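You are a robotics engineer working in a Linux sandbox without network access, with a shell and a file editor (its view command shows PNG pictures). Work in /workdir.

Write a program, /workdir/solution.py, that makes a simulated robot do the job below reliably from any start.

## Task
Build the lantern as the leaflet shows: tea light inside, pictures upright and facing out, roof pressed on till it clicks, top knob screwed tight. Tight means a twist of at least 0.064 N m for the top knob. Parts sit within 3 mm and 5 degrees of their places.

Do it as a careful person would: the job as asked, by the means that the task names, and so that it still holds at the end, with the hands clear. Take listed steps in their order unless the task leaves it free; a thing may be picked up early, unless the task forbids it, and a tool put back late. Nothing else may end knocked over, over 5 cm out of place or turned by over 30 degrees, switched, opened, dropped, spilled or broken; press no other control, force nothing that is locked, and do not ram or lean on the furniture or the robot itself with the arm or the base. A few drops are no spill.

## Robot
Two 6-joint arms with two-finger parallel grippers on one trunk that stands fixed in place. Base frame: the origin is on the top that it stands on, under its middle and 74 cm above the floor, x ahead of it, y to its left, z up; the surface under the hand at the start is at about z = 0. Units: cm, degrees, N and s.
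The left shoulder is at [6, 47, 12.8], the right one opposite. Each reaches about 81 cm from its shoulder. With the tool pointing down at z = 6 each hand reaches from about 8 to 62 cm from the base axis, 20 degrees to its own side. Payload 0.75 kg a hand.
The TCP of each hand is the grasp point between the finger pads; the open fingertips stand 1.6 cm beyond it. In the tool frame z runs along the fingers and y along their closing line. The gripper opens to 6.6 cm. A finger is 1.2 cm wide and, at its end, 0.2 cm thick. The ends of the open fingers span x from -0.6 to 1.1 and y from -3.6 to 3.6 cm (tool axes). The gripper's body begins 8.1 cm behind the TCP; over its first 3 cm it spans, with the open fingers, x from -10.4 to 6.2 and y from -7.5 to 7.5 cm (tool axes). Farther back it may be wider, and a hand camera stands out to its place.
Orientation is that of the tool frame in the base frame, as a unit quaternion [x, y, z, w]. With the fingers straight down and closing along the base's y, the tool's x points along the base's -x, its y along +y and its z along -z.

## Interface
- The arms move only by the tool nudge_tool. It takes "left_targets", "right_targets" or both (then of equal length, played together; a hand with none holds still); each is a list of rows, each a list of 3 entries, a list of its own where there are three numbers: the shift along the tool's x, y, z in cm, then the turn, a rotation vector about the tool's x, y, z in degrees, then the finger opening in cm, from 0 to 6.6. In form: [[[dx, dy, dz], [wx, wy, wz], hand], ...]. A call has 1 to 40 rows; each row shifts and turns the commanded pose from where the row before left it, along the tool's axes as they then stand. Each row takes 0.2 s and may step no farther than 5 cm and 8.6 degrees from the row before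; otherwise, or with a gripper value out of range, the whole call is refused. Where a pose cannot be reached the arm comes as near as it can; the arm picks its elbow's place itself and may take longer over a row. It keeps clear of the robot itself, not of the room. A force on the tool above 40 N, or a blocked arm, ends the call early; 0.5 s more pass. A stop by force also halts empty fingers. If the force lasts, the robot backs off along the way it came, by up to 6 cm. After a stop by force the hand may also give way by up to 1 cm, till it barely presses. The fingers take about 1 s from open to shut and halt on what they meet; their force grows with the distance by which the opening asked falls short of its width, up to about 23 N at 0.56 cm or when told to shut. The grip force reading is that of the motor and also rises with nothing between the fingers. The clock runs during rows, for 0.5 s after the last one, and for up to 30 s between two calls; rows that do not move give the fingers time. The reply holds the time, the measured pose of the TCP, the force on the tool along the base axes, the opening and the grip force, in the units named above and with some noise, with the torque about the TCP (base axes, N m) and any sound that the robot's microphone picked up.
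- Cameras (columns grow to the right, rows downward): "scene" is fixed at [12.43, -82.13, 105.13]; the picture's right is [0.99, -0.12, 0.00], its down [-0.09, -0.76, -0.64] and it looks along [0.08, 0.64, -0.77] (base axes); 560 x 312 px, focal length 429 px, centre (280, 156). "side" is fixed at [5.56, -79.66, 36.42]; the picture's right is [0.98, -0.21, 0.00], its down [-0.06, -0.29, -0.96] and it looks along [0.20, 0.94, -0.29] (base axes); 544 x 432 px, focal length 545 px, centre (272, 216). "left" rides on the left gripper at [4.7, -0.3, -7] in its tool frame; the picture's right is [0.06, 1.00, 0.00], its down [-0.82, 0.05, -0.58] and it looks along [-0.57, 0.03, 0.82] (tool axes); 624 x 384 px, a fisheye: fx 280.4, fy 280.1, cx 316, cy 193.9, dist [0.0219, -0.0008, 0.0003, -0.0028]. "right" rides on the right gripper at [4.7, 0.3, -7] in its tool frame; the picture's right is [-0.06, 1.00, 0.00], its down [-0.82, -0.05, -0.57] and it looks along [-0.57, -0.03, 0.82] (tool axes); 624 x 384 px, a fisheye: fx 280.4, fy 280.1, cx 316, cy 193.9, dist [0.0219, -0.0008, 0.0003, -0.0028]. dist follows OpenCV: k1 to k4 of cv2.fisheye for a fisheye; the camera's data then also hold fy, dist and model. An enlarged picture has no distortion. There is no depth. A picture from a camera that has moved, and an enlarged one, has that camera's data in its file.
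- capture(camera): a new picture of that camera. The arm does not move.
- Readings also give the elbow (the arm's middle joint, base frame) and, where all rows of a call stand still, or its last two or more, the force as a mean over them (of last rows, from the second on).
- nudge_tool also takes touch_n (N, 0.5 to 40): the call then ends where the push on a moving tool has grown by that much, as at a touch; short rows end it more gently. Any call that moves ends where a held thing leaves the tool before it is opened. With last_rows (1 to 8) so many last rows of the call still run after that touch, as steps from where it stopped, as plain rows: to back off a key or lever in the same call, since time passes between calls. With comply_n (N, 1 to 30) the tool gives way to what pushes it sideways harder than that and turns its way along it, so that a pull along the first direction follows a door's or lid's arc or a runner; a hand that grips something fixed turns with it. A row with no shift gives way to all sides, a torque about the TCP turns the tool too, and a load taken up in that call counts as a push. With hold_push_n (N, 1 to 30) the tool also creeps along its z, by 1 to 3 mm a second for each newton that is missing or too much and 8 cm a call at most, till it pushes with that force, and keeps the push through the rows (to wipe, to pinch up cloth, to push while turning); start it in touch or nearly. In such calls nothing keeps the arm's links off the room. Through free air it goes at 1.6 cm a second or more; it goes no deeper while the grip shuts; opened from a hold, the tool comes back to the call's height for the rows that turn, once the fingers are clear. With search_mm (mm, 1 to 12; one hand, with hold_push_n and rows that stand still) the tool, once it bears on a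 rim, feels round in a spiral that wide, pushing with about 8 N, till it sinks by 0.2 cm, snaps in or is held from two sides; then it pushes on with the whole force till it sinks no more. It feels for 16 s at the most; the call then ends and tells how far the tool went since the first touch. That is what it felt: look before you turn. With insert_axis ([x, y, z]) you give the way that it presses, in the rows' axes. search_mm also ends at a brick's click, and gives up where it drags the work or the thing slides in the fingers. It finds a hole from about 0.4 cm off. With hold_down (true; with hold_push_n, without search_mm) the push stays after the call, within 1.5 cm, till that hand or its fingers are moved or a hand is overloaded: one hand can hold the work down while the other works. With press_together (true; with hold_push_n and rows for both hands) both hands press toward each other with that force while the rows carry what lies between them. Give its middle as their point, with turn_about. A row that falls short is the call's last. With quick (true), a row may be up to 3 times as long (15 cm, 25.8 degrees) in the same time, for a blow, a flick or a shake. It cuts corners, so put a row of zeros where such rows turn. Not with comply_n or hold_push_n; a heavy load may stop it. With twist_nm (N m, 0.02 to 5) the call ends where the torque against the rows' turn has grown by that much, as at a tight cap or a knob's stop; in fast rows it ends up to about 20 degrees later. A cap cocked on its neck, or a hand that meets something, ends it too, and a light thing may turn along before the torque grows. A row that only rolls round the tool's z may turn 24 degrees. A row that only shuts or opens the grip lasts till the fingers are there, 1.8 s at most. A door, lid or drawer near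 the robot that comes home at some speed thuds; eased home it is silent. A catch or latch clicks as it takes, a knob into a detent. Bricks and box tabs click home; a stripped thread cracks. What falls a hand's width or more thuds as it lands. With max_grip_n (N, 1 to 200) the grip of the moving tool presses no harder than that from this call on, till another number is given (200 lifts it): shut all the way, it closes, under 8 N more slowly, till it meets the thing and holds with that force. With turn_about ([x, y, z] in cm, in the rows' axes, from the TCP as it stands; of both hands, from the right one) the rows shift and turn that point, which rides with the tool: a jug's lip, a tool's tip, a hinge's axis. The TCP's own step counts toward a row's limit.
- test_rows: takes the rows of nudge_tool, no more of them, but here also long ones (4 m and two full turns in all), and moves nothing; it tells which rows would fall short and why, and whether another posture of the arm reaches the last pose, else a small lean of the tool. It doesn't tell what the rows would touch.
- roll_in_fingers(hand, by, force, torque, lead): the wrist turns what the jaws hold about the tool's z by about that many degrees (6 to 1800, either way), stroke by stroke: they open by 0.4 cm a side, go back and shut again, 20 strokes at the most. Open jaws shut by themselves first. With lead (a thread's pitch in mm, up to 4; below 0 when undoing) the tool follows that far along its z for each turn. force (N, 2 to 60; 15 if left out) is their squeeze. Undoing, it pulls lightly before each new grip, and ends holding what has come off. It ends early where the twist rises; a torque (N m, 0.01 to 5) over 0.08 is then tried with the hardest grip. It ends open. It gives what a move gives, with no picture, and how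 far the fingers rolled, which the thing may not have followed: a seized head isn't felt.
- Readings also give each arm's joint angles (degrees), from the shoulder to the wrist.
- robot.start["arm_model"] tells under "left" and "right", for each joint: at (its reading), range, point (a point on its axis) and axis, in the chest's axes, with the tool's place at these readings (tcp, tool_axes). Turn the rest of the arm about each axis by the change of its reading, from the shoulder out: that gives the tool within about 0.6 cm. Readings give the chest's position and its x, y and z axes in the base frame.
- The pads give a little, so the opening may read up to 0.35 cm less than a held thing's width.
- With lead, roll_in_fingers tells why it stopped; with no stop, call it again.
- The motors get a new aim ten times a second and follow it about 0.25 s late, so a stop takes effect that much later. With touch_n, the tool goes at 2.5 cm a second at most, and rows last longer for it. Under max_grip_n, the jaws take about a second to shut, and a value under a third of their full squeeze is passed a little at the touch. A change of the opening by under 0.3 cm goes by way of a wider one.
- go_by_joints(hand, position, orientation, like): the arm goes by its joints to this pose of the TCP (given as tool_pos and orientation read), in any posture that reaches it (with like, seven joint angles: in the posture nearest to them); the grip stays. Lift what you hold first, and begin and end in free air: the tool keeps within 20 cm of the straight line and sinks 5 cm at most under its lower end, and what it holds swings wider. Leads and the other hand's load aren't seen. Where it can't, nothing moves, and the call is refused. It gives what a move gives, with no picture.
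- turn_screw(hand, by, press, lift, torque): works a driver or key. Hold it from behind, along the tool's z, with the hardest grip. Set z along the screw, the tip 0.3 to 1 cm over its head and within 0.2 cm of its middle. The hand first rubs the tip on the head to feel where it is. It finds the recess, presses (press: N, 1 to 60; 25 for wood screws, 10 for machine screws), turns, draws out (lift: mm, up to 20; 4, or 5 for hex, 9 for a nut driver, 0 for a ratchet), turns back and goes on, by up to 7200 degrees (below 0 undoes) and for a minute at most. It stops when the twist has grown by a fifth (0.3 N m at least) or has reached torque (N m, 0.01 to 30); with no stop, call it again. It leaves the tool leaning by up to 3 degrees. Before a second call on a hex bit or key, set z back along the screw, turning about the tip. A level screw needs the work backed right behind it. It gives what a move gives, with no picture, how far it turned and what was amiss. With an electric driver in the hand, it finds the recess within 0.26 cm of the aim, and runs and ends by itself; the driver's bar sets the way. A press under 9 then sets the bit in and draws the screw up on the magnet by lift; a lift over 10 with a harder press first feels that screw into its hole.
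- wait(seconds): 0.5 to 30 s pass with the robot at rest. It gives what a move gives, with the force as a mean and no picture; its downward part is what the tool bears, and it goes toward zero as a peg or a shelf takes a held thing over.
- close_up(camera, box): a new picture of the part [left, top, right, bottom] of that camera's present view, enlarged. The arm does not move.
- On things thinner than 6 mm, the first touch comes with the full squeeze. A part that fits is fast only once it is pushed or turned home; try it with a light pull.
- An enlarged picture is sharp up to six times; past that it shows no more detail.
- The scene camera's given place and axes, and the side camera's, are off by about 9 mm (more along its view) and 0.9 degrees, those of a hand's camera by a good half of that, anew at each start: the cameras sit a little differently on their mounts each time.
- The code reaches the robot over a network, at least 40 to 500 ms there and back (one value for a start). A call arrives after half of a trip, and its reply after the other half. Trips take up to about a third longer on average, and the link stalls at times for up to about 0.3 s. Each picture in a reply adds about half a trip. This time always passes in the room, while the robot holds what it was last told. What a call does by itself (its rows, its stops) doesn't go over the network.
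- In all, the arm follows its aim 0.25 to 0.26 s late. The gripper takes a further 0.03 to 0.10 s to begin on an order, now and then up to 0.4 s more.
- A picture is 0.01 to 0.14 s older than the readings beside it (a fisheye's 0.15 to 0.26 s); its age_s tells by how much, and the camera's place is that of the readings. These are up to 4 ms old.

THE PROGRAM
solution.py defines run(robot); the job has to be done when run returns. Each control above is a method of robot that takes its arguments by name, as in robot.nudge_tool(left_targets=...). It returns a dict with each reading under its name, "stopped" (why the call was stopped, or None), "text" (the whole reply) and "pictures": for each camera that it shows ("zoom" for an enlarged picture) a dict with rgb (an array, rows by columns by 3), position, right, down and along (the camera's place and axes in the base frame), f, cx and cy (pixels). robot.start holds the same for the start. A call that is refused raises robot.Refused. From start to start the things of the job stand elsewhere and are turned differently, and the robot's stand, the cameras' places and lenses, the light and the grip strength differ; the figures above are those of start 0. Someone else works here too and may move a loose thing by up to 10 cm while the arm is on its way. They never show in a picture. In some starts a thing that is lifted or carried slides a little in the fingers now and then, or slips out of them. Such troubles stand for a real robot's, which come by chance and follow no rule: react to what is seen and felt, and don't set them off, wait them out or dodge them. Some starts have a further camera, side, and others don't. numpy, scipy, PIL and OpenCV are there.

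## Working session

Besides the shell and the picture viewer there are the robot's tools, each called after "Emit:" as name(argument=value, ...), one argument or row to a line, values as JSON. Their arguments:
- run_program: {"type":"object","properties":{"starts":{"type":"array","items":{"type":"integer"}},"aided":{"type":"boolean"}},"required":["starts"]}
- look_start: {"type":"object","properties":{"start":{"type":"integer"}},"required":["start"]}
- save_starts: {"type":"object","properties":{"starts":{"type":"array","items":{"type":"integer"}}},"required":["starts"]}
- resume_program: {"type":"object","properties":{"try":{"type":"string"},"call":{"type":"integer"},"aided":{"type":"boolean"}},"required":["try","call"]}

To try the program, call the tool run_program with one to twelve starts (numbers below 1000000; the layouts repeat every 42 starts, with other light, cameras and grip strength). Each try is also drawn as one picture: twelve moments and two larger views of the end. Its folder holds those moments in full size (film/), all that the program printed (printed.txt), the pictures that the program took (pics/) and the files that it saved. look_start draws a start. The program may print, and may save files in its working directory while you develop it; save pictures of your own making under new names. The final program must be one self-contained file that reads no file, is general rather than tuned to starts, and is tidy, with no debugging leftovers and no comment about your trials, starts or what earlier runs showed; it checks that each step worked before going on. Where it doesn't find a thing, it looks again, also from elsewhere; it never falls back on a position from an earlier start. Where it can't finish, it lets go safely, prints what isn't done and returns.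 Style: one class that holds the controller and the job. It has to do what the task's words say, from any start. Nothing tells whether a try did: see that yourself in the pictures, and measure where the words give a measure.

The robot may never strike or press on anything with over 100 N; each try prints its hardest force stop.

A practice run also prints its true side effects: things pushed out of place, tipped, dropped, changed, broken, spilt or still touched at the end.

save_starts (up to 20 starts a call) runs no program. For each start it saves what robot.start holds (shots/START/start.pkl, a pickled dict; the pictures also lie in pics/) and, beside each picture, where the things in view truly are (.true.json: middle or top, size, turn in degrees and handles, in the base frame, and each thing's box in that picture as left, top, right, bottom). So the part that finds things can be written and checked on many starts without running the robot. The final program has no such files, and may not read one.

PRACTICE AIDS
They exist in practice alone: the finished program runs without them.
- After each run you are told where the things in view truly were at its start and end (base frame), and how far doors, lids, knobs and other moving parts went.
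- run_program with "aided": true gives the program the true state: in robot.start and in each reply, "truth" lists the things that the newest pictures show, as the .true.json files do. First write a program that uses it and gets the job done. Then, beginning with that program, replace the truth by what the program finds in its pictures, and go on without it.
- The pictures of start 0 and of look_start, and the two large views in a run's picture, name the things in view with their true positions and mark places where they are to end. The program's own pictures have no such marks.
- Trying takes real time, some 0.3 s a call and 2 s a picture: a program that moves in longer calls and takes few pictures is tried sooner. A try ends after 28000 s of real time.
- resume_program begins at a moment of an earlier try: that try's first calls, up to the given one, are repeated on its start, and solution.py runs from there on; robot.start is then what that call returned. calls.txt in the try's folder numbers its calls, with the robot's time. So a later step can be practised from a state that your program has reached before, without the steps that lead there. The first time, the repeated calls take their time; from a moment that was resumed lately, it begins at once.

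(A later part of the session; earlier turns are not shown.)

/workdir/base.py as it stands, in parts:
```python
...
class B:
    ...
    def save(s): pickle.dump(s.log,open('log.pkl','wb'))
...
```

```bash
cd /workdir && cat src/a_head.py
```

```text
"""Builds the lantern: tea light, four picture panels, roof and top knob.

The arms' readings are too coarse for the grooves, so one Kalman filter holds the joint errors,
the camera mounts and the pose of every part, and is fed by fitting solid models of the parts to
the edges in the pictures. One hand works while the other one's camera watches from the side.
Lengths are in cm, poses are 4 x 4 matrices, twists are (shift, rotation vector in radians).
"""
import re
from itertools import permutations, product
from types import SimpleNamespace as Record

import cv2
import numpy as np
from numpy.linalg import inv, norm
from scipy.spatial import ConvexHull
from scipy.spatial.transform import Rotation

DEG = np.pi / 180


# ---------------------------------------------------------------- poses and arm kinematics

def exp(twist):
    pose = np.eye(4)
    pose[:3, :3] = cv2.Rodrigues(np.array(twist[3:], float))[0]
    pose[:3, 3] = twist[:3]
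    return pose


def log(pose):
    return np.r_[pose[:3, 3], Rotation.from_matrix(pose[:3, :3]).as_rotvec()]


def shift(x=0.0, y=0.0, z=0.0):
    return exp([x, y, z, 0, 0, 0])


def turn(x=0.0, y=0.0, z=0.0):
    return exp([0, 0, 0, x * DEG, y * DEG, z * DEG])


def rigid(position, rotation):
    return exp(np.r_[position, rotation.as_rotvec()])


def apply(pose, points):
    return points @ pose[:3, :3].T + pose[:3, 3]


def adjoint(pose):
    """Matrix that takes a twist in the pose's own axes to the axes that the pose is given in."""
    axes = pose[:3, :3]
    return np.block([[axes, np.cross(pose[:3, 3], axes.T).T], [np.zeros((3, 3)), axes]])


def downward(yaw, lean=0.0):
    """Tool pointing down, its camera facing yaw; lean swings the fingers the way it faces."""
    return turn(z=yaw) @ turn(y=180 - lean)


def forward(arm, angles):
    """Tool pose, the twist of each joint (as columns) and a point on each joint's axis."""
    pose, points, axes = np.eye(4), np.empty((6, 3)), np.empty((6, 3))
    for i, (point, axis) in enumerate(zip(arm.points, arm.axes)):
        points[i], axes[i] = apply(pose, point), pose[:3, :3] @ axis
        joint = np.eye(4)
        joint[:3, :3] = cv2.Rodrigues(axis * (angles[i] - arm.zero[i]))[0]
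        joint[:3, 3] = point - joint[:3, :3] @ point
        pose = pose @ joint
    return pose @ arm.tool, np.r_[np.cross(points, axes).T, axes.T], points


def inverse(arm, goal, angles):
    """Joint angles next to the given ones that put the tool at goal, or None."""
    weights = np.array([1, 1, 1, 20, 20, 20.0])
    for _ in range(20):
        pose, twists, _ = forward(arm, angles)
        back = inv(pose)
        error = log(back @ goal) * weights
        if norm(error) < 2e-3:
            return angles
        slope = adjoint(back) @ twists * weights[:, None]
        step = np.linalg.solve(slope.T @ slope + 0.01 * np.eye(6), slope.T @ error)
        angles = angles + np.clip(step, -0.5, 0.5)
    return None


def levers(arm, angles):
    """How hard the hand's weight pulls at each joint; about 1 at the shoulder."""
    pose, twists, _ = forward(arm, angles)
    x, y, _ = apply(pose, np.array([0, 0, -8.0]))
    return twists.T @ [0, 0, -1, -y, x, 0] / 30


# ---------------------------------------------------------------- solid models of the parts

BLACK, GREY, ORANGE, WHITE, RED, BRASS, BENCH = range(7)
UNKNOWN, HIDDEN = -1, -2


def box(x, y, z):
    return np.array(list(product(x, y, z)), float)


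def square(*levels):
    return np.concatenate([box((-half, half), (-half, half), [z]) for half, z in levels])


def lathe(*levels, sides=24):
    angles = np.arange(sides) * 2 * np.pi / sides
    return np.array([[r * np.cos(a), r * np.sin(a), z] for r, z in levels for a in angles])


def rim(x, y, z, count=24):
    """Points along a level rectangle."""
    points = lathe((1, 0), sides=count)
    return points / np.abs(points).max(1, keepdims=True) * [x, y, 0] + [0, 0, z]


def model(*solids, probes=(), yaws=(0,), turned=False):
    """A part made of convex (corners, colour) solids, with sample points along its edges.

    probes are (colour, points) by which the part is spotted on the bench at any of the yaws.
    A turned part is round, so that no picture tells its yaw.
    """
    planes, samples = [], []
    for corners, _ in solids:
        hull = ConvexHull(corners)
        faces = hull.equations
        face = (np.abs(faces[:, None] - faces).max(2) < 1e-5).argmax(1)
        planes.append(faces[np.unique(face)])
        for i, neighbours in enumerate(hull.neighbors):
            for opposite, j in enumerate(neighbours):
                if j > i and face[i] != face[j]:
                    a, b = corners[np.delete(hull.simplices[i], opposite)]
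                    length = norm(b - a)
                    count = int(np.ceil(4 * np.sqrt(length)))
                    samples += [np.r_[a + (k + 0.5) / count * (b - a), (b - a) / length,
                                      faces[i, :3], faces[j, :3]] for k in range(count)]
    points, runs, front, back = np.split(np.array(samples), 4, axis=1)
    corners = np.concatenate([corners for corners, _ in solids])
    middle = (corners.min(0) + corners.max(0)) / 2
    return Record(planes=np.concatenate(planes), first=np.cumsum([0] + [len(p) for p in planes[:-1]]),
                  colours=np.array([colour for _, colour in solids]), points=points, runs=runs,
                  front=front, back=back, middle=middle, radius=norm(corners - middle, axis=1).max(),
                  corners=corners, probes=probes, yaws=yaws, turned=turned)


FLOOR, POST_TOP, GROOVE = 1.78, 9.8, 3.83
PANEL_HEIGHT = 7.9
QUARTERS = (0, 90, 180, 270)
POST = (((3.47, 4.4), (3.47, 4.4)), ((4.04, 4.4), (3.04, 3.47)),
        ((3.04, 3.47), (4.04, 4.4)), ((3.04, 3.62), (3.04, 3.62)))
NEST = model((square((6.19, 0), (6.19, 0.39)), GREY),
             *[(apply(turn(z=yaw), box((4.47, 4.97), (-4.97, 4.97), (0.39, 1.15))), GREY) for yaw in QUARTERS])
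FRAME = model((square((4.4, 0.39), (4.4, FLOOR)), BLACK), (lathe((2.27, FLOOR), (2.27, 2.25)), BLACK),
              *[(box(x, y, (FLOOR, POST_TOP)) * [a, b, 1], BLACK)
                for x, y in POST for a in (1, -1) for b in (1, -1)],
              probes=((BLACK, np.r_[rim(1, 1, FLOOR, 8), rim(3.3, 3.3, FLOOR)]),
                      (GREY, rim(5.5, 5.5, 0.4)), (BENCH, rim(7.2, 7.2, 0))), yaws=range(-45, 45, 15))
RACK = model((box((-1.98, 1.98), (-8.93, 8.93), (0, 0.4)), ORANGE),
             *[(box(x, (-8.55, 8.55), (0.4, 2.1)), ORANGE) for x in ((-0.7, -0.2), (0.2, 0.7))],
             probes=((ORANGE, box((-1, 0, 1), np.linspace(-8, 8, 9), [0.6])),
                     (BENCH, np.r_[rim(3.2, 10.2, 0), box((-1, 0, 1), (-10, 10), [0])])),
             yaws=range(-90, 90, 10))
PANEL = model((box((-0.15, 0.15), (-3.4, 3.4), (0, PANEL_HEIGHT)), WHITE))
FACE = box([0], np.linspace(-2.6, 2.6, 14), np.linspace(2.8, 7, 11))
LIGHT = model((lathe((1.85, 0), (1.85, 1.76)), WHITE),
              (lathe((0.27, 1.76), (0.53, 2.54), (0.34, 3.32), (0.03, 4), sides=12), BRASS),
              probes=((WHITE, lathe((1.2, 1.3), sides=12)), (BENCH, lathe((3.3, 0.9), sides=16))), turned=True)
ROOF = model((square((4.9, 0), (4.9, 0.9)), RED), (square((4.74, 0.9), (1.48, 2.79)), RED),
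             (square((1.48, 2.79), (1.48, 4.5)), RED), (lathe((0.36, 4.5), (0.36, 5.5), sides=12), RED),
             probes=((RED, np.r_[rim(1, 1, 2, 8), rim(4.1, 4.1, 0.6)]), (BENCH, rim(6, 6, 0.4))),
             yaws=range(-45, 45, 15))
KNOB = model((lathe((1.29, 0), (1.29, 1.11), (0.45, 1.79)), BRASS),
             (lathe((0.45, 1.79), (0.81, 2.45), (0.6, 3.02), (0.1, 3.4), sides=16), BRASS),
             probes=((BRASS, lathe((0.6, 0.9), sides=8)), (BENCH, lathe((2.7, 0.9), sides=16))), turned=True)
LEAFLET = model((np.r_[box((0, 19), (-21, 21), [0]), box([13.5], (-21, 21), [26.5])], WHITE),
                probes=((WHITE, box([0.7], np.linspace(-20, 20, 15), [1.4])),
                        (BENCH, box([-1.5], np.linspace(-20, 20, 15), [0])),
                        (BENCH, box([1], (-25, -23, 23, 25), [0]))), yaws=range(-45, 46, 4))
TRUNK = model((lathe((4.8, 0), (4.8, 9), sides=12), HIDDEN),
              (np.r_[lathe((3, 9), sides=12), lathe((3, 70), sides=12) - [15, 0, 0]], HIDDEN))
COLUMN = model((lathe((8, 0), (6, 17), sides=12), HIDDEN))

# The fingers in tool axes, shut: as they are, and padded for masking them out of pictures.
PINCH = np.array([0.35, 0, 1.56])
FINGER = np.r_[box((-0.16, 0.88), (-0.02, 0.01), [1.56]), box((-2.18, 2), (0.56, 2.48), [-4])]
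PADDED = np.r_[box((-0.5, 1.15), (-0.15, 0.3), [1.8]), box((-2.8, 2.6), (0.3, 3.2), (-4, -6.3))]
MASKS = {side: model((PADDED * [1, side, 1], HIDDEN)) for side in (1, -1)}
HAND_MASK = model((box((-3, 3), (-7.7, 7.7), (-13, -6.3)), HIDDEN), (box((-10.6, 6.4), (-3, 3), (-22, -6.3)), HIDDEN))
# Spheres (x, y, z, radius) in tool axes that cover a finger and the rest of the hand.
FINGER_BALLS = np.array([[0.35, 0.1, 1.05, 0.55], [0.3, 0.5, -0.3, 0.9], [0.2, 0.9, -2.2, 1.5],
                         [0, 1.3, -5, 2.2]])
HAND_BALLS = np.array([[0, y, -10.6, 3] for y in (-5, -2.5, 0, 2.5, 5)] + [
    [-7.6, 0, -11, 3.2], [-4, 0, -13, 3], [4.7, 0, -7.6, 1.6], [0, 0, -15, 4], [0, 0, -20, 5]])


def distance(thing, points):
    """Rough signed distance from each point to a placed model."""
    planes = thing.model.planes
    heights = apply(inv(thing.pose), points) @ planes[:, :3].T + planes[:, 3]
    return np.maximum.reduceat(heights, thing.model.first, 1).min(1)


# ---------------------------------------------------------------- pictures

# Ranges of brightness, red against blue and green against both, with the bench as the reference.
PALETTE = np.array([[(-3, -0.45), (-0.3, 0.25), (-0.1, 0.1)],
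                    [(-0.5, 0.45), (-0.2, 0.15), (-0.1, 0.1)],
                    [(-1.5, 0.6), (0.9, 3), (-0.25, 0.3)],
                    [(-0.35, 1.2), (-0.15, 0.35), (-0.1, 0.12)],
                    [(-2, 0.6), (0.35, 3), (-1, -0.15)],
                    [(-1.2, 0.8), (0.5, 3), (0.2, 1)],
                    [(-0.7, 0.4), (-0.6, -0.24), (-0.1, 0.1)]], np.float32)
LEEWAY = np.array([0.15, 0.08, 0.06], np.float32)
BENCH_RGB = np.array([95, 118, 145], np.float32)
GRID = box(np.arange(-15, 62, 0.75), np.arange(-62, 65, 0.75), [0])


def make_view(picture, gain):
    """A picture with its lens, balanced on the bench's blue (by gain where too little shows)."""
    rgb = picture["rgb"].astype(np.float32)
    pixels = rgb[::4, ::4].reshape(-1, 3)
    blue = pixels[(pixels[:, 2] > 1.15 * pixels[:, 0]) & (pixels[:, 2] > 55)]
    if len(blue) > 0.1 * len(pixels):
        gain = BENCH_RGB / np.median(blue, 0)
    smooth = cv2.GaussianBlur(rgb * gain, (0, 0), 0.7)
    red, green, blue = np.log(smooth + 15).transpose(2, 0, 1)
    tones = np.dstack([(red + green + blue) / 3 - np.log(BENCH_RGB + 15).mean(), red - blue,
                       green - (red + blue) / 2])
    axes = Rotation.from_matrix(np.c_[picture["right"], picture["down"], picture["along"]])
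    return Record(pose=rigid(picture["position"], axes), smooth=smooth, tones=tones, gain=gain,
                  focal=np.array([picture["f"], picture.get("fy", picture["f"])]),
                  centre=np.array([picture["cx"], picture["cy"]]) - 0.5, maps={},
                  fisheye=picture["dist"] if picture.get("model") == "fisheye" else None,
                  size=np.array(rgb.shape[1::-1]))


def bend(view, angle):
    return np.polyval(np.r_[view.fisheye[::-1], 1], angle ** 2)


def project(view, points):
    local = (points - view.pose[:3, 3]) @ view.pose[:3, :3]
    flat, depth = local[..., :2], local[..., 2:]
    if view.fisheye is None:
        return view.centre + view.focal * flat / np.maximum(depth, 1e-3)
    radius = norm(flat, axis=-1, keepdims=True) + 1e-9
    angle = np.minimum(np.arctan2(radius, depth), 1.5)
    return view.centre + view.focal * flat * angle * bend(view, angle) / radius


def rays(view, pixels):
    flat = (pixels - view.centre) / view.focal
    radius = norm(flat, axis=1, keepdims=True) + 1e-9
    angle = np.arctan(radius)
    if view.fisheye is not None:
        for _ in range(5):
            angle = radius / bend(view, angle)
    return np.c_[flat / radius * np.sin(angle), np.cos(angle)] @ view.pose[:3, :3].T


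def likeness(tones, colour):
    excess = tones - np.clip(tones, PALETTE[colour, :, 0], PALETTE[colour, :, 1])
    return np.exp(-0.5 * ((excess / LEEWAY) ** 2).sum(-1))


def colour_map(view, colour):
    if colour not in view.maps:
        view.maps[colour] = likeness(view.tones, colour)
    return view.maps[colour]


def lookup(image, pixels, outside=0.0):
    column, row = np.rint(np.moveaxis(pixels, -1, 0)).astype(int)
    inside = (column >= 0) & (row >= 0) & (column < image.shape[1]) & (row < image.shape[0])
    return np.where(inside, image[row * inside, column * inside], outside)


def spot(views, part):
    """(score, pose) of the places on the bench whose colours suit the part, best first."""
    def seen(colour, points):
        pixels = [project(view, points) for view in views]
        shown, bench = (np.max([lookup(colour_map(view, c), at, outside) for view, at in zip(views, pixels)], 0)
                        for c, outside in ((colour, 0.3), (BENCH, 0.0)))
        return shown if colour == BENCH else shown * (1 - bench)

    colour, points = part.probes[0]
    near = GRID[seen(colour, GRID + points.mean(0)) > 0.35]
    scores = np.ones((len(part.yaws), len(near)))
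    for score, yaw in zip(scores, part.yaws):
        for colour, points in part.probes:
            alive = score > 0.3
            score[alive] *= seen(colour, near[alive, None] + apply(turn(z=yaw), points)).mean(1)
    found = []
    while scores.size and scores.max() > 0.3 and len(found) < 4:
        i, j = np.unravel_index(scores.argmax(), scores.shape)
        found.append((scores[i, j], shift(*near[j]) @ turn(z=part.yaws[i])))
        scores[:, norm(near - near[j], axis=1) < part.radius + 1] = 0
    return found


def cast(things, origin, directions):
    """Depth, colour, face normal and index of the thing that each ray meets first."""
    count = len(directions)
    depth, normal = np.full(count, np.inf), np.zeros((count, 3))
    colour, owner = np.full(count, UNKNOWN), np.full(count, -1)
    for index, thing in enumerate(things):
        part = thing.model
        middle = apply(thing.pose, part.middle) - origin
        close = np.flatnonzero((directions @ middle) ** 2 > middle @ middle - part.radius ** 2)
        if not len(close):
            continue
        normals = part.planes[:, :3] @ thing.pose[:3, :3].T
        rate = directions[close] @ normals.T + 1e-12
        reach = -(normals @ (origin - thing.pose[:3, 3]) + part.planes[:, 3]) / rate
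        entries = np.where(rate < 0, reach, -np.inf)
        enter = np.maximum.reduceat(entries, part.first, 1)
        leave = np.minimum.reduceat(np.where(rate > 0, reach, np.inf), part.first, 1)
        enter[(enter > leave) | (enter < 0)] = np.inf
        nearest = enter.min(1)
        wins = nearest < depth[close]
        hit = close[wins]
        depth[hit], owner[hit], colour[hit] = nearest[wins], index, part.colours[enter[wins].argmin(1)]
        normal[hit] = normals[(entries[wins] == nearest[wins, None]).argmax(1)]
    return depth, colour, normal, owner


def outline(view, part, pose, others):
    """The part's visible edge points, their normals in the picture and the colours on both sides."""
    things = [Record(model=part, pose=pose)] + others
    origin = view.pose[:3, 3]
    sight = part.points - apply(inv(pose), origin)
    front, back = (part.front * sight).sum(1) < 0, (part.back * sight).sum(1) < 0
    pixels = project(view, apply(pose, part.points))
    run = project(view, apply(pose, part.points + 0.01 * part.runs)) - pixels
    keep = ((front != back) | (front & ((part.front * part.back).sum(1) < 0.85)))
    keep &= (pixels > 4).all(1) & (pixels < view.size - 5).all(1)
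    keep &= norm(run, axis=1) * norm(sight, axis=1) > 0.002 * view.focal[0]
    pixels, run, far = pixels[keep], run[keep], norm(sight[keep], axis=1)
    across = run[:, ::-1] * [-1, 1] / norm(run, axis=1, keepdims=True)
    depth = cast(things, origin, sight[keep] @ pose[:3, :3].T / far[:, None])[0]
    left_depth, left, left_face, left_owner = cast(things, origin, rays(view, pixels - 1.5 * across))
    right_depth, right, right_face, right_owner = cast(things, origin, rays(view, pixels + 1.5 * across))
    seen = (depth > far - 0.05) & ((left_owner == 0) | (right_owner == 0))
    seen &= (left != HIDDEN) & (right != HIDDEN)
    seen &= (left != right) | ((left_face * right_face).sum(1) < 0.9) | (np.maximum(left_depth, right_depth) > far + 2)
    return Record(points=part.points[keep][seen], across=across[seen], left=left[seen], right=right[seen])


def pixel_slopes(view, part, pose, points):
    """Pixels of a part's points, and how they move with a twist of the part."""
    pixels = project(view, apply(pose, points))
    twists = np.diag([1, 1, 1, 1, 1, not part.turned])
    moved = [project(view, apply(pose @ exp(1e-4 * twist), points)) for twist in twists]
    return pixels, (np.stack(moved, 2) - pixels[..., None]) / 1e-4


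def side_likeness(tones, colour, opposite):
    """How well tones suit one side of an edge; an unknown side is bench, or unlike the other side."""
    own = likeness(tones, np.where(colour == UNKNOWN, BENCH, colour)[:, None])
    unlike = 0.6 * (1 - likeness(tones, opposite[:, None]))
    return np.where((colour == UNKNOWN)[:, None], np.maximum(own, unlike), own)


def edge_peaks(view, edge, pixels, reach):
    """Offsets and weights of the colour steps along each edge point's normal."""
    gap = 4 if view.fisheye is not None else 6
    steps = np.arange(-2 * reach - gap, 2 * reach + gap + 1) / 2
    x, y = (pixels[:, None] + steps[:, None] * edge.across[:, None]).astype(np.float32).transpose(2, 0, 1)
    tones, smooth = (cv2.remap(image, x, y, cv2.INTER_LINEAR, borderMode=cv2.BORDER_REPLICATE)
                     for image in (view.tones, view.smooth))
    slope = norm(smooth[:, gap + 2:2 - gap] - smooth[:, gap - 2:-2 - gap], axis=2)
    before, after = np.roll(slope, 1, 1), np.roll(slope, -1, 1)
    peak = (slope >= before) & (slope > after)
    peak[:, [0, -1]] = False
    fraction = 0.5 * (before - after) / np.minimum(before - 2 * slope + after, -1e-6)
    left, right = tones[:, :-2 * gap], tones[:, 2 * gap:]
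    weight = peak * np.clip((norm(left - right, axis=2) - 0.05) / 0.2, 0, 1) * np.clip(slope / 8, 0, 1)
    weight *= 0.05 + side_likeness(left, edge.left, edge.right)
    weight *= 0.05 + side_likeness(right, edge.right, edge.left)
    return steps[gap:-gap] + 0.5 * np.clip(fraction, -0.5, 0.5), weight


def rough_fit(view, part, pose, others, prior):
    """Twist of the part that best matches the colours, by a grid over what is least certain."""
    twist, root, span = np.zeros(6), np.linalg.cholesky(prior), 3.0
    while True:
        edge = outline(view, part, pose @ exp(twist), others)
        border = np.flatnonzero(edge.left != edge.right)
        if len(border) < 8:
            return twist
        border = border[::len(border) // 150 + 1]
        pixels, slopes = pixel_slopes(view, part, pose @ exp(twist), edge.points[border])
        _, spread, axes = np.linalg.svd(slopes.reshape(-1, 6) @ root / np.sqrt(len(border)), False)
        if span * spread[0] < 5:
            return twist
        step = max(span * spread[0] / 10, 1.5)
        counts = (np.minimum(span * spread[0], 3 * spread[:3]) / step).astype(int)
        grid = box(*[np.arange(-n, n + 1) * step / s for n, s in zip(counts, spread)])
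        tries = grid @ axes[:3] @ root.T
        moved = pixels + np.einsum("nak,tk->tna", slopes, tries)
        score = np.ones(moved.shape[:2])
        for sign, sides, opposites in ((-1, edge.left, edge.right), (1, edge.right, edge.left)):
            beside = moved + sign * (1 + 0.6 * step) * edge.across[border]
            for colour, opposite in set(zip(sides[border], opposites[border])):
                image = colour_map(view, BENCH if colour == UNKNOWN else colour)
                if colour == UNKNOWN:
                    image = np.maximum(image, 0.6 * (1 - colour_map(view, opposite)))
                these = (sides[border] == colour) & (opposites[border] == opposite)
                score[:, these] *= lookup(cv2.GaussianBlur(image, (0, 0), 0.4 * step), beside[:, these], 0.4)
        unlikely = (np.linalg.solve(root, (twist + tries).T) ** 2).sum(0)
        twist = twist + tries[(score.mean(1) - 0.004 * unlikely).argmax()]
        span /= 5


def fit(view, part, pose, others, prior):
    """Twist that lays the part's edges on the picture's, its covariance and the share of them found."""
    twist, stiffness = rough_fit(view, part, pose, others, prior), inv(prior)
    far = norm(apply(pose, part.middle) - view.pose[:3, 3])
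    blur = max(0.8 * max(1, view.focal[0] / 600) ** 0.5, 0.028 * view.focal[0] / max(far, 10))
    for stage, width in enumerate(blur * np.array([6, 5, 4, 3, 2.5, 2, 1.5, 1.2, 1, 1, 1])):
        if stage % 4 == 0:
            edge = outline(view, part, pose @ exp(twist), others)
        border = edge.left != edge.right
        if border.sum() < 8:
            return twist, prior, 0.0
        pixels, slopes = pixel_slopes(view, part, pose @ exp(twist), edge.points)
        slopes = np.einsum("nak,na->nk", slopes, edge.across)
        widths = np.minimum(width, blur + 1.5 * np.sqrt((slopes @ prior * slopes).sum(1)))
        offsets, weights = edge_peaks(view, edge, pixels, int(3 * width + 2))
        weights = weights * np.exp(-0.5 * (offsets / widths[:, None]) ** 2)
        total = weights.sum(1) + 1e-9
        found = total / (total + 0.15)
        trust = found * np.where(border, 1, 0.4) / widths ** 2 * min(1, 120 / len(pixels))
        curvature = slopes.T @ (slopes * trust[:, None]) + stiffness
        pull = slopes.T @ (trust * (weights * offsets).sum(1) / total) - stiffness @ twist
        twist = twist + np.linalg.solve(curvature, pull)
    return twist, inv(curvature), found[border].mean() / 0.88
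```

```bash
cd /workdir && cat src/d_dev.py src/e_script.py summ.sh mk.sh an11.py t_survey.py lib.py
```

```text
# ================================================================ development only
import pickle, time, os, sys, traceback
np.set_printoptions(suppress=True, linewidth=200, precision=2)
def tw(T): x = log(T); return np.r_[x[:3], x[3:] / DEG]
class Tap:
    def __init__(s, robot): s.robot = robot; s.start = robot.start; s.Refused = robot.Refused; s.n = 0; s.tape = [('start', {}, robot.start)]; s.truth = None; s.last = robot.start
    def __getattr__(s, name):
        def call(**kw):
            r = getattr(s.robot, name)(**kw); s.n += 1
            s.tape.append((name, kw, {k: ({c: {a: b for a, b in p.items() if a != 'rgb'} for c, p in v.items()} if k == 'pictures' else v) for k, v in r.items()}))
            if 'clock' in r: s.last = r
            if r.get('truth'): s.truth = r['truth']
            extra = [l for l in r['text'].split('\n') if not l.startswith(('left_', 'right_', 'chest', 'clock', 'taken')) and 'joints allow' not in l and 'of its own' not in l]
            if extra or r['stopped']: print(f'  [{s.n}] {name}:', r['stopped'], ' | '.join(extra)[:400])
            return r
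        return call
_fit = fit; LAST = {}
def fit(view, part, pose, others, prior):
    out = _fit(view, part, pose, others, prior); LAST.update(out=out, pose=pose @ exp(out[0]), others=others, prior=prior, cam=view.pose); return out
class Dev(LanternBuilder):
    shots = []; quiet = False
    def look(s, arm, *a, **k):
        v = super().look(arm, *a, **k); v.n = s.robot.n; v.marks = []; Dev.shots.append(Record(n=v.n, name=arm.name, im=np.clip(v.smooth, 0, 255).astype(np.uint8), marks=v.marks)); return v
    def match(s, view, thing, *a, **k):
        ok = super().match(view, thing, *a, **k); t, c, sup = LAST['out']
        if sup > 0:
            keep = view.pose; view.pose = LAST['cam']
            e = outline(view, thing.model, LAST['pose'], LAST['others']); view.marks.append((project(view, apply(LAST['pose'], e.points)), ok)); view.pose = keep
            if not s.quiet or not ok: print(f'   m[{view.n}] {view.arm.name[0]} f{view.focal[0]:.0f} {thing.name:9s} {"ok" if ok else "NO"} sup {sup:.2f} n {len(e.points)} chi {t @ np.linalg.solve(LAST["prior"], t):.0f}', np.r_[t[:3], t[3:] / DEG])
        return ok
    def read_picture(s, view, panel):
        panel.contrast = -1; super().read_picture(view, panel)
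        if panel.contrast >= 0: print('   PIC', panel.pose[:2, 3], 'near side' if view.pose[0, 3] < panel.pose[0, 3] else 'far side', round(panel.contrast, 3), round(panel.evidence, 1), '+' if panel.pose[0, 0] > 0 else '-')
    def route(s, arm, angles):
        p, sp = super().route(arm, angles)
        if sp < -0.4: print('  route spare', arm.name, round(sp, 1))
        return p, sp
    def steer(s, arm, anchor, target, rise, *a):
        super().steer(arm, anchor, target, rise, *a); o = s.offset(arm, anchor, target)
        if not s.quiet: print(f'    st[{s.robot.n}] {rise:5.2f} off', np.r_[o[:3], o[3:] / DEG], 'lag', (arm.aim - arm.read)[:3, 3], 'F', s.robot.last[arm.name + '_wrist_force'], arm.opening)
    count = None
    def steps_left(s):
        left = super().steps_left()
        if len(left) != s.count: s.count = len(left); s.keep(f's{9 - len(left)}'); s.truth()
        return left
    def truth(s, only=''):
        for t in s.robot.truth or []:
            if only in t['name'] and 'leaflet' not in t['name']: print('   TRUE', t['name'], t.get('centre'), 'yaw', t.get('yaw'), 'tilt', t.get('tilt'))
    def attempt(s, step, *a):
        def go():
            try: step(*a)
            except Exception: print('   ' + traceback.format_exc().replace('\n', '\n   ')[-900:]); raise
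        return super().attempt(go)
    def back_off(s):
        s.keep(f'b{s.robot.n}'); s.truth(); super().back_off(); s.truth()
    def press_roof(s, arm):
        print(f'## [{s.robot.n}] press_roof'); super().press_roof(arm)
    def grasp(s, arm, thing, grip):
        print(f'## [{s.robot.n}] grasp', thing.name, arm.name, 'at', tw(thing.pose), 'grip', tw(grip)); super().grasp(arm, thing, grip)
    def set_down(s, arm, place):
        print(f'## [{s.robot.n}] set_down', tw(place)); super().set_down(arm, place)
    def look_out(s, arm, pose):
        print(f'## [{s.robot.n}] look_out', arm.name, pose[:3, 3]); return super().look_out(arm, pose)
    def line_up(s, arm, seat):
        print(f'## [{s.robot.n}] line_up'); super().line_up(arm, seat)
    def watch(s, arm, thing):
        ok = super().watch(arm, thing); print(f'   W[{s.robot.n}]', thing.name, ok, tw(inv(s.frame.pose @ thing.goal) @ thing.pose), 'hand', tw(inv(arm.pose) @ thing.pose)[:3], (inv(arm.pose) @ thing.pose)[:3, 2] / DEG); return ok
    def leave(s, arm, *a):
        print(f'## [{s.robot.n}] leave', tw(inv(s.frame.pose @ arm.load.goal) @ arm.load.pose)); super().leave(arm, *a)
    def stroke(s, arm, *a):
        e = lambda: apply(inv(s.roof.pose) @ arm.pose, PINCH * [0, 0, 1]); n = len(s.twists)
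        print(f'## [{s.robot.n}] stroke knob', tw(inv(s.roof.pose) @ s.knob.pose)[:5], 'tips', e(), 'lag', (arm.aim - arm.read)[:3, 3]); super().stroke(arm, *a)
        print('     twists', *[round(t * 100) for t in s.twists[n:]], 'tips', e(), 'tight', s.tight); s.truth('knob')
    def catch_thread(s, arm):
        print(f'## [{s.robot.n}] catch_thread'); ok = super().catch_thread(arm); print('   caught', ok, round(s.thread_left(), 2)); s.truth('knob'); return ok
    def loosen(s, thing, d):
        if d.max() > 0.15: print('   WIDE', thing.name)
        super().loosen(thing, d)
    def report(s):
        for t in s.known(): print('   ', t.name, tw(t.pose), np.sqrt(np.diag(s.cov[t.index, t.index]))[:3], *([round(t.evidence, 1), round(getattr(t, 'contrast', -1), 2)] if t.name == 'panel' else []))
        for a in s.arms: print('   ', a.name, *(a.errors / DEG), a.mount[:3, 3])
    def keep(s, tag):
        print(f'== checkpoint {tag} call {s.robot.n} clock {s.robot.last["clock"]}')
        pickle.dump({k: v for k, v in s.__dict__.items() if k != 'robot'}, open(f'ck_{tag}.pkl', 'wb'))
    def restore(s, f):
        s.__dict__.update(pickle.load(open(f, 'rb')))
        for t in s.panels:
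            if t.seat is not None: t.seat = min(PANEL_SEATS, key=lambda p: norm(p - t.seat))
            if hasattr(t, 'goal'): t.goal = min(PANEL_SEATS, key=lambda p: norm(p - t.goal))
        for t, m in zip(s.things, [NEST, FRAME, RACK, RACK] + [PANEL] * 4 + [LIGHT, ROOF, KNOB, LEAFLET]): t.model = m
    def dump(s):
        os.makedirs('ov', exist_ok=True)
        for v in Dev.shots:
            im = np.ascontiguousarray((255 * (v.im[..., ::-1] / 255.) ** 0.75).astype(np.uint8))
            for uv, ok in v.marks:
                for u in uv: cv2.circle(im, (int(u[0] * 8), int(u[1] * 8)), 7, (0, 255, 0) if ok else (255, 0, 255), -1, cv2.LINE_AA, 3)
            cv2.imwrite(f'ov/{v.n:04d}_{v.name}.jpg', im, [1, 88])
        if TAPE: pickle.dump(s.robot.tape, open('tape.pkl', 'wb'))
TAPE = True
def run(robot):
    t0 = time.process_time(); s = Dev.__new__(Dev); tap = Tap(robot); out = sys.stdout; sys.stdout = open('log.txt', 'w', 1)
    try:
        if RESUME: s.robot = tap; s.restore(RESUME[0]); tap.n = RESUME[1]
        else: s.__init__(tap)
        script(s)
    except BaseException as e:
        print(traceback.format_exc())
        if not isinstance(e, Exception): raise
    finally:
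        s.dump(); print('calls', tap.n, 'pictures', len(Dev.shots), 'cpu', round(time.process_time() - t0), 'clock', tap.last['clock'])
        sys.stdout.close(); sys.stdout = out
        for l in [l for l in open('log.txt') if l.startswith(('Setback', 'Not done', 'The lantern', 'calls', 'Traceback'))][-8:]: print(l.strip()[:100])
RESUME = None
def script(s):
    s.build(); s.report()
#!/bin/bash
for d in "$@"; do echo "=== $d"; grep -E "Setback|heard|tight True|route spare|press_roof|Not done|is built|Error|^calls|^  \[" $d/log.txt | cut -c1-200 | head -${N:-25}; done
#!/bin/bash
cd /workdir
if [ "$1" = final ]; then cat src/a_head.py src/b_core.py src/c_job.py > solution.py
else cat src/a_head.py src/b_core.py src/c_job.py src/d_dev.py src/e_script.py > solution.py; fi
python3 -c "import ast;ast.parse(open('solution.py').read())" && wc -l solution.py
import pickle,sys
run=sys.argv[1]; lo,hi=int(sys.argv[2]),int(sys.argv[3]); names=sys.argv[4:]
tape=pickle.load(open(f'runs/{run}/tape.pkl','rb')); last=None
for n,(name,kw,r) in enumerate(tape):
    if not lo<=n<=hi: continue
    cur=[(x['name'].split()[-1],x['centre'],x['yaw'],x['tilt']) for x in r.get('truth') or [] if any(k in x['name'] for k in names)]
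    if cur and cur!=last: print(n,*cur); last=cur
exec(open('lib.py').read())
import glob,json,sys,io,contextlib
from PIL import Image
def pic(f):
    d=json.load(open(f)); d['rgb']=np.array(Image.open(f[:-5]+'.png').convert('RGB')); return d
class Fake:
    Refused=KeyError
    def __init__(s,run):
        s.tape=pickle.load(open(f'runs/{run}/tape.pkl','rb')); s.start=dict(s.tape[0][2]); s.n=0; s.truth=s.start.get('truth')
        s.start['pictures']={c:pic(f'runs/{run}/pics/000_{c}.json') for c in ('left','right')}
        files=[f for f in sorted(glob.glob(f'runs/{run}/pics/*.json')) if 'true' not in f and '/000_' not in f]
        s.stops=[]; last=None
        for name,kw,r in s.tape[1:]:
            if name=='nudge_tool': last=r
            elif name=='capture':
                f=files.pop(0); s.stops.append((kw['camera'],last,r,f))
            elif name=='close_up': files.pop(0)
        s.last=s.start
    def capture(s,camera):
        cam,_,r,f=s.cur; assert cam==camera; r=dict(r); r['pictures']={cam:pic(f)}; s.n=int(os.path.basename(f)[:3]); return r
class Off(Dev):
    def look(s,arm,points=None,margin=0):
        if points is None: s.v=super().look(arm)
        return s.v
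    def look_out(s,arm,pose):
        if not s.robot.stops: raise RuntimeError('out of views')
        s.robot.cur=s.robot.stops.pop(0); assert s.robot.cur[0]==arm.name
        s.read(s.robot.cur[1]); return s.take_stock(arm)
def evaluate(run,verbose=False,limit=8):
    rob=Fake(run); rob.stops=rob.stops[:limit]; s=Off(rob); buf=io.StringIO(); t0=time.process_time()
    with contextlib.redirect_stdout(sys.stdout if verbose else buf):
        try: s.survey(); ok='ok'
        except RuntimeError as e: ok=str(e)
    tr={}
    for name,kw,r in rob.tape[:20]:
        for t in r.get('truth') or []: tr[(t['name'],*t['centre'])]=t
    out=[]
    for t in s.things:
        key={'frame':'frame','panel':'panel','tea light':'tea light','roof':'roof','top knob':'knob'}.get(t.name)
        if not key: continue
        if t.pose is None: out.append(f'{key[:5]} --'); continue
        c=min((np.array(x['centre'][:2])-t.pose[:2,3] for x in tr.values() if key in x['name']),key=norm)
        e=f'{key[:5]} {norm(c):.1f}'
        if key=='panel': e=f'P {norm(c):.1f}/{t.evidence:.0f}/{getattr(t,"contrast",-1):.2f}/{"+" if t.pose[0,0]>0 else "-"}'
        out.append(e)
    print(run[4:].ljust(8),ok,'|',' '.join(out),'| NO',buf.getvalue().count(' NO '),f'{time.process_time()-t0:.0f}s'); return s
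if __name__=='__main__':
    for run in sys.argv[1:]: evaluate(os.path.basename(run),os.environ.get('V'))
import sys
src=''.join(open(f'/workdir/src/{f}.py').read() for f in('a_head','b_core','c_job','d_dev'))
exec(src)
def load(ck):
    s=Dev.__new__(Dev);s.restore(ck);return s
def joints(run,ck,h,lo=0,hi=9999):
    tape=pickle.load(open(f'runs/{run}/tape.pkl','rb'));s=load(ck);arm=s.arms[h=='right'];aim=arm.aim;n=int(os.environ.get('N0',0));qa=arm.angles;prev=None
    for name,kw,r in tape[1:]:
        n+=1
        if name!='nudge_tool' or h+'_targets' not in kw: continue
        for d,w,g in kw[h+'_targets']: aim=aim@exp(np.r_[d,np.array(w)*DEG])
        read=rigid(r[h+'_tool_pos'],Rotation.from_quat(r[h+'_orientation']));q=inverse(arm,read,np.array(r[h+'_joint angles'])[JOINTS]*DEG);qa=inverse(arm,aim,q)
        if prev is not None and lo<=n<=hi: print(n,len(kw[h+'_targets']),'daim',(qa-prev[0])/DEG,'dq',(q-prev[1])/DEG,'q-aim',(q-qa)/DEG)
        prev=qa,q
    print(q/DEG)
```

```bash
cd /workdir && head -120 runs/032_start31/log.txt | cut -c1-170
```

```text
== checkpoint s0 call 0 clock 0.0
## [0] look_out left [14. 14. 25.]
   m[2] l f280 fingers   ok sup 0.76 n 48 chi 6 [ 0.15  0.06 -0.95  0.35  0.22  0.01]
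   m[2] l f280 rack      ok sup 0.64 n 167 chi 23 [ 3.12 -1.01 -4.43  4.56  0.02  1.46]
   m[2] l f280 panel     ok sup 0.66 n 78 chi 50 [-0.13  1.31  1.2  -3.63  3.21 -1.74]
   m[3] l f1524 panel     ok sup 0.71 n 58 chi 6 [ 0.16 -0.04  0.07  0.1   0.21  0.11]
   PIC [28.42 11.46] near side 0.354 1.0 -
   m[2] l f280 panel     ok sup 0.96 n 37 chi 19 [ 0.14  1.32  0.27 -0.17  2.47 -0.1 ]
   m[4] l f1352 panel     ok sup 0.96 n 37 chi 4 [ 0.12  0.01  0.05 -0.32 -0.05  0.03]
   PIC [29.67 22.29] near side 0.111 0.8 -
   m[2] l f280 roof      ok sup 0.63 n 192 chi 1 [-0.02  0.67  0.08  0.04 -0.26 -0.17]
   m[2] l f280 top knob  ok sup 0.83 n 219 chi 4 [-0.7   0.12  0.42 -0.04 -0.43 -0.29]
   m[2] l f280 tea light NO sup 0.54 n 144 chi 6 [-0.09  0.25  0.51  0.15  0.86 -0.12]
   m[2] l f280 tea light NO sup 0.25 n 166 chi 1 [ 1.32 -0.34  0.07 -0.1  -0.08  0.08]
## [4] look_out left [26. 16. 22.]
   m[6] l f280 fingers   ok sup 0.96 n 48 chi 1 [ 0.   -0.   -0.01  0.14  0.15  0.05]
   m[6] l f280 rack      NO sup 0.53 n 48 chi 20 [-2.26 -1.4   0.25 -1.99  2.65  1.97]
   m[6] l f280 frame     NO sup 0.36 n 535 chi 12 [ 0.15  1.01  2.75 -2.55 -0.88 -8.35]
   m[6] l f280 panel     ok sup 0.75 n 71 chi 23 [ 1.75  1.06  1.81  2.26  1.04 -0.18]
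   m[6] l f280 panel     ok sup 0.99 n 15 chi 15 [ 0.28 -0.21  0.65  0.95  1.08  1.  ]
   m[6] l f280 tea light NO sup 0.68 n 174 chi 69 [ 1.58 -0.81  2.25  0.88  1.99  2.46]
## [6] look_out left [28. 26. 23.]
   m[8] l f280 fingers   ok sup 0.87 n 48 chi 0 [ 0.   -0.   -0.    0.08  0.05  0.04]
   m[8] l f280 rack      NO sup 0.52 n 89 chi 13 [-2.35  0.45 -0.16  0.22  2.67  0.58]
   m[8] l f280 panel     NO sup 0.37 n 55 chi 12 [ 2.23 -0.62 -0.72 -0.66 -2.6   0.92]
   m[8] l f280 panel     ok sup 0.83 n 54 chi 31 [ 2.49  0.65  0.62  1.02 -1.61  1.58]
   m[8] l f280 tea light ok sup 0.74 n 172 chi 8 [ 0.58 -0.49  0.81  0.23  0.73  0.75]
## [8] look_out left [16. 28. 26.]
   m[10] l f280 fingers   ok sup 0.89 n 48 chi 0 [0.   0.   0.   0.08 0.08 0.05]
   m[10] l f280 rack      ok sup 0.71 n 133 chi 3 [-1.25  0.06 -0.62  0.3   1.44 -0.15]
   m[10] l f280 panel     ok sup 0.61 n 32 chi 35 [ 0.7   0.41  0.89  0.1   0.57 -0.62]
   m[10] l f280 panel     ok sup 0.95 n 60 chi 37 [-0.07  0.44 -0.24 -0.93  0.04  0.19]
   m[11] l f1414 panel     ok sup 0.94 n 65 chi 28 [-0.04  0.14 -0.05 -0.77  0.33  0.38]
   PIC [27.86 21.95] near side 0.313 1.8 -
## [11] look_out right [ 14. -14.  25.]
   m[13] r f280 fingers   ok sup 0.80 n 48 chi 4 [-0.51 -0.04  0.55  0.05  0.25 -0.25]
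   m[13] r f280 frame     ok sup 0.85 n 479 chi 0 [-0.09  0.38 -0.41 -0.41  0.09  0.38]
   m[13] r f280 nest      ok sup 0.97 n 121 chi 2 [-0.08 -0.02 -0.03  0.23  0.06  0.17]
## [13] look_out right [ 26. -16.  22.]
   m[15] r f280 fingers   ok sup 0.97 n 48 chi 0 [-0.    0.    0.   -0.02  0.12 -0.05]
   m[15] r f280 frame     ok sup 0.90 n 520 chi 1 [-0.25  0.35  0.14  0.33  0.26 -0.35]
   m[15] r f280 nest      ok sup 0.94 n 143 chi 2 [ 0.04 -0.1   0.03 -0.16 -0.08 -0.21]
   m[15] r f280 rack      NO sup 0.53 n 163 chi 40 [ 2.54 -0.68  0.02 -0.04 -0.41  4.79]
   m[15] r f280 panel     NO sup 0.53 n 66 chi 34 [-3.3   1.69 -0.01  0.2   1.42  1.09]
   m[15] r f280 panel     NO sup 0.47 n 78 chi 17 [-2.23 -0.24  0.1  -0.16  2.33 -2.19]
## [15] look_out right [ 28. -26.  23.]
   m[17] r f280 fingers   ok sup 0.84 n 48 chi 0 [-0.    0.   -0.    0.01  0.03 -0.01]
   m[17] r f280 frame     ok sup 0.97 n 103 chi 2 [-0.43  0.29 -0.07  0.08  0.92 -0.43]
   m[17] r f280 nest      ok sup 0.92 n 60 chi 0 [ 0.01 -0.01  0.03 -0.07 -0.1   0.25]
   m[17] r f280 rack      NO sup 0.55 n 66 chi 4 [-0.72 -0.1   0.35 -0.01 -0.22  0.38]
## [17] look_out right [ 16. -28.  26.]
   m[19] r f280 fingers   ok sup 0.91 n 48 chi 0 [-0.   -0.    0.   -0.02  0.04  0.01]
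   m[19] r f280 nest      ok sup 0.95 n 41 chi 0 [ 0.04  0.01 -0.24 -0.23 -0.1   0.12]
   m[19] r f280 rack      ok sup 0.67 n 185 chi 4 [ 0.43 -0.76  0.49  0.13 -0.27  0.13]
   m[19] r f280 panel     ok sup 0.94 n 46 chi 0 [ 0.05  0.05 -0.04  0.02  0.34  0.16]
   m[20] r f1438 panel     ok sup 0.96 n 46 chi 2 [ 0.08  0.03 -0.1   0.03  0.29  0.06]
   PIC [ 29.74 -30.17] near side 0.339 1.0 -
   m[19] r f280 panel     ok sup 0.96 n 57 chi 0 [ 0.01  0.02  0.03 -0.03  0.21  0.1 ]
   m[21] r f1480 panel     ok sup 0.99 n 57 chi 5 [ 0.09  0.07 -0.06 -0.21  0.11 -0.35]
   PIC [ 29.81 -20.24] near side 0.33 1.0 -
== checkpoint s1 call 21 clock 49.1
   TRUE electric tea light [13.0, 18.0, 2.0] yaw 82.0 tilt 0
   TRUE picture panel [29.5, 20.0, 4.4] yaw -90.0 tilt 0
   TRUE picture panel [29.5, 10.0, 4.4] yaw -90.0 tilt 0
   TRUE picture panel [29.5, -20.0, 4.4] yaw -90.0 tilt 0
   TRUE picture panel [29.5, -30.0, 4.4] yaw -90.0 tilt 0
   TRUE lantern roof [12.3, 33.9, 2.8] yaw -83.0 tilt 0
   TRUE top knob [40.2, 12.5, 1.7] yaw 17.0 tilt 0
   TRUE lantern frame [24.5, -5.0, 5.1] yaw -90.0 tilt 0
## [21] grasp tea light left at [10.97 21.51  0.    0.01  0.01 -0.  ] grip [  0.21   0.     2.68   0.   175.     0.  ]
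   m[24] l f466 rack      ok sup 0.98 n 33 chi 10 [ 0.97 -0.5   1.18 -0.05 -1.92 -1.23]
   m[24] l f466 tea light ok sup 0.82 n 169 chi 46 [ 0.8  -0.83  0.25  1.24  1.64  1.27]
    st[25] -1.25 off [-0.95  0.46  4.26 -0.18  0.31  0.56] lag [ 0.05  0.09 -0.19] F [-0.1, 0.6, 2.3] 5.9
    st[26] -0.45 off [-0.36  0.33  3.83  0.14  0.26  0.03] lag [ 0.05 -0.07 -0.19] F [-1.1, 3.3, 1.5] 5.9
    st[27] -0.20 off [-0.16  0.21  3.5   0.35  0.24  0.05] lag [ 0.07 -0.15 -0.04] F [-0.8, 5.3, 1.1] 5.9
   m[28] l f371 rack      ok sup 0.98 n 74 chi 5 [ 0.44  0.05  0.14  0.11 -0.2   0.15]
   m[28] l f371 tea light ok sup 0.82 n 170 chi 19 [-0.33 -0.13  0.37  0.26  0.95  0.23]
    st[29] -0.94 off [ 0.11 -0.12  2.42 -0.28 -0.43 -0.33] lag [-0.08  0.07 -0.31] F [-1.3, 0.4, 3.1] 5.9
    st[30] -0.55 off [ 0.16 -0.29  1.96 -0.41 -0.46 -0.08] lag [-0.17  0.28 -0.36] F [0.5, -1.1, 3.5] 5.9
    st[31] -0.27 off [ 0.11 -0.16  1.73 -0.42 -0.02 -0.18] lag [-0.22  0.29 -0.4 ] F [-0.6, -1.2, 4.9] 5.9
    st[32] -0.20 off [ 0.06 -0.01  1.57 -0.08 -0.02 -0.04] lag [-0.23  0.24 -0.43] F [1.1, -2.0, 3.9] 5.9
    st[33] -0.20 off [0.04 0.05 1.32 0.03 0.08 0.09] lag [-0.25  0.17 -0.36] F [0.3, 0.1, 3.0] 5.9
   m[34] l f372 rack      ok sup 0.97 n 74 chi 3 [ 0.28 -0.04  0.2  -0.1  -0.2   0.04]
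   m[34] l f372 tea light ok sup 0.85 n 162 chi 9 [-0.14 -0.04  0.18  0.12  0.64  0.18]
    st[35] -0.61 off [-0.11  0.    0.57  0.23 -0.19 -0.  ] lag [-0.12  0.23 -0.51] F [0.6, -0.5, 3.6] 5.9
    st[36] -0.34 off [-0.05 -0.21  0.24 -0.24 -0.1  -0.11] lag [-0.1   0.4  -0.49] F [-0.7, -2.4, 3.8] 5.9
    st[37] -0.20 off [ 0.02 -0.09  0.07 -0.24 -0.1  -0.1 ] lag [-0.13  0.4  -0.51] F [0.3, -2.4, 3.8] 5.9
    st[38] -0.20 off [-0.03  0.08 -0.3   0.31  0.13  0.17] lag [-0.09  0.28 -0.3 ] F [0.0, 1.5, 0.8] 5.9
    st[40]  1.00 off [-0.09  0.53  0.48  1.16  0.26  0.05] lag [ 0.   -0.27  0.31] F [-1.0, 1.8, -4.9] 3.55
    st[41]  4.00 off [ 0.04  0.29  4.56  0.88  0.2  -0.12] lag [ 0.02 -0.45  0.43] F [-0.3, -0.2, -5.8] 3.55
  route spare right -0.8
   m[44] l f581 nest      NO sup 0.30 n 63 chi 7 [-0.34 -1.6  -0.86 -0.71  0.66 -0.71]
   m[44] l f581 frame     NO sup 0.10 n 335 chi 4 [ 0.48  1.43 -0.66  0.69  0.61  1.84]
   m[44] l f581 tea light ok sup 0.66 n 106 chi 0 [0.08 0.02 0.15 0.41 0.96 0.  ]
   m[45] r f495 nest      ok sup 0.82 n 191 chi 6 [ 0.23  0.08  0.78  1.29 -0.73 -0.55]
   m[45] r f495 frame     NO sup 0.84 n 411 chi 78 [ 0.27  0.13 -0.27 -0.72  0.06 -0.18]
   Traceback (most recent call last):
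     File "solution.py", line 1454, in go
       try: step(*a)
            ~~~~^^^^
     File "solution.py", line 1309, in set_light
       arm = self.carry(self.light)
     File "solution.py", line 1178, in carry
       self.watch(arm, thing)
       ~~~~~~~~~~^^^^^^^^^^^^
     File "solution.py", line 1470, in watch
       ok = super().watch(arm, thing); print(f'   W[{s.robot.n}]', thing.name, ok, tw(inv(s.frame.pose @ thing.goal) @ thing.pose), 'hand', tw(inv(arm.pose) @ thing.pose)
     File "solution.py", line 1165, in watch
       raise RuntimeError("the frame can't be seen in its place")
   RuntimeError: the frame can't be seen in its place
   
Setback: the frame can't be seen in its place
== checkpoint b45 call 45 clock 93.3
   TRUE electric tea light [26.3, -6.3, 12.4] yaw -8.0 tilt 1
   TRUE picture panel [29.5, 20.0, 4.4] yaw -90.0 tilt 0
   TRUE picture panel [29.5, 10.0, 4.4] yaw -90.0 tilt 0
   TRUE picture panel [29.5, -20.0, 4.4] yaw -90.0 tilt 0
   TRUE picture panel [29.5, -30.0, 4.4] yaw -90.0 tilt 0
   TRUE lantern roof [12.3, 33.9, 2.8] yaw -83.0 tilt 0
   TRUE top knob [40.2, 12.5, 1.7] yaw 17.0 tilt 0
```

```bash
cd /workdir && ls runs/032_start31/ov | head -20 && python3 -c "
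from PIL import Image
import glob
fs=sorted(glob.glob('runs/032_start31/ov/*.jpg'))
sel=[f for f in fs if any(k in f for k in ('0002','0006','0008','0010'))]
ims=[Image.open(f) for f in sel]
W=Image.new('RGB',(1248,768))
for i,im in enumerate(ims): W.paste(im,((i%2)*624,(i//2)*384))
W.save('/tmp/v.png')"
```

```text
0002_left.jpg
0003_left.jpg
0004_left.jpg
0006_left.jpg
0008_left.jpg
0010_left.jpg
0011_left.jpg
0013_right.jpg
0015_right.jpg
0017_right.jpg
0019_right.jpg
0020_right.jpg
0021_right.jpg
0024_left.jpg
0028_left.jpg
0034_left.jpg
0044_left.jpg
0045_right.jpg
0049_left.jpg
0050_right.jpg
```

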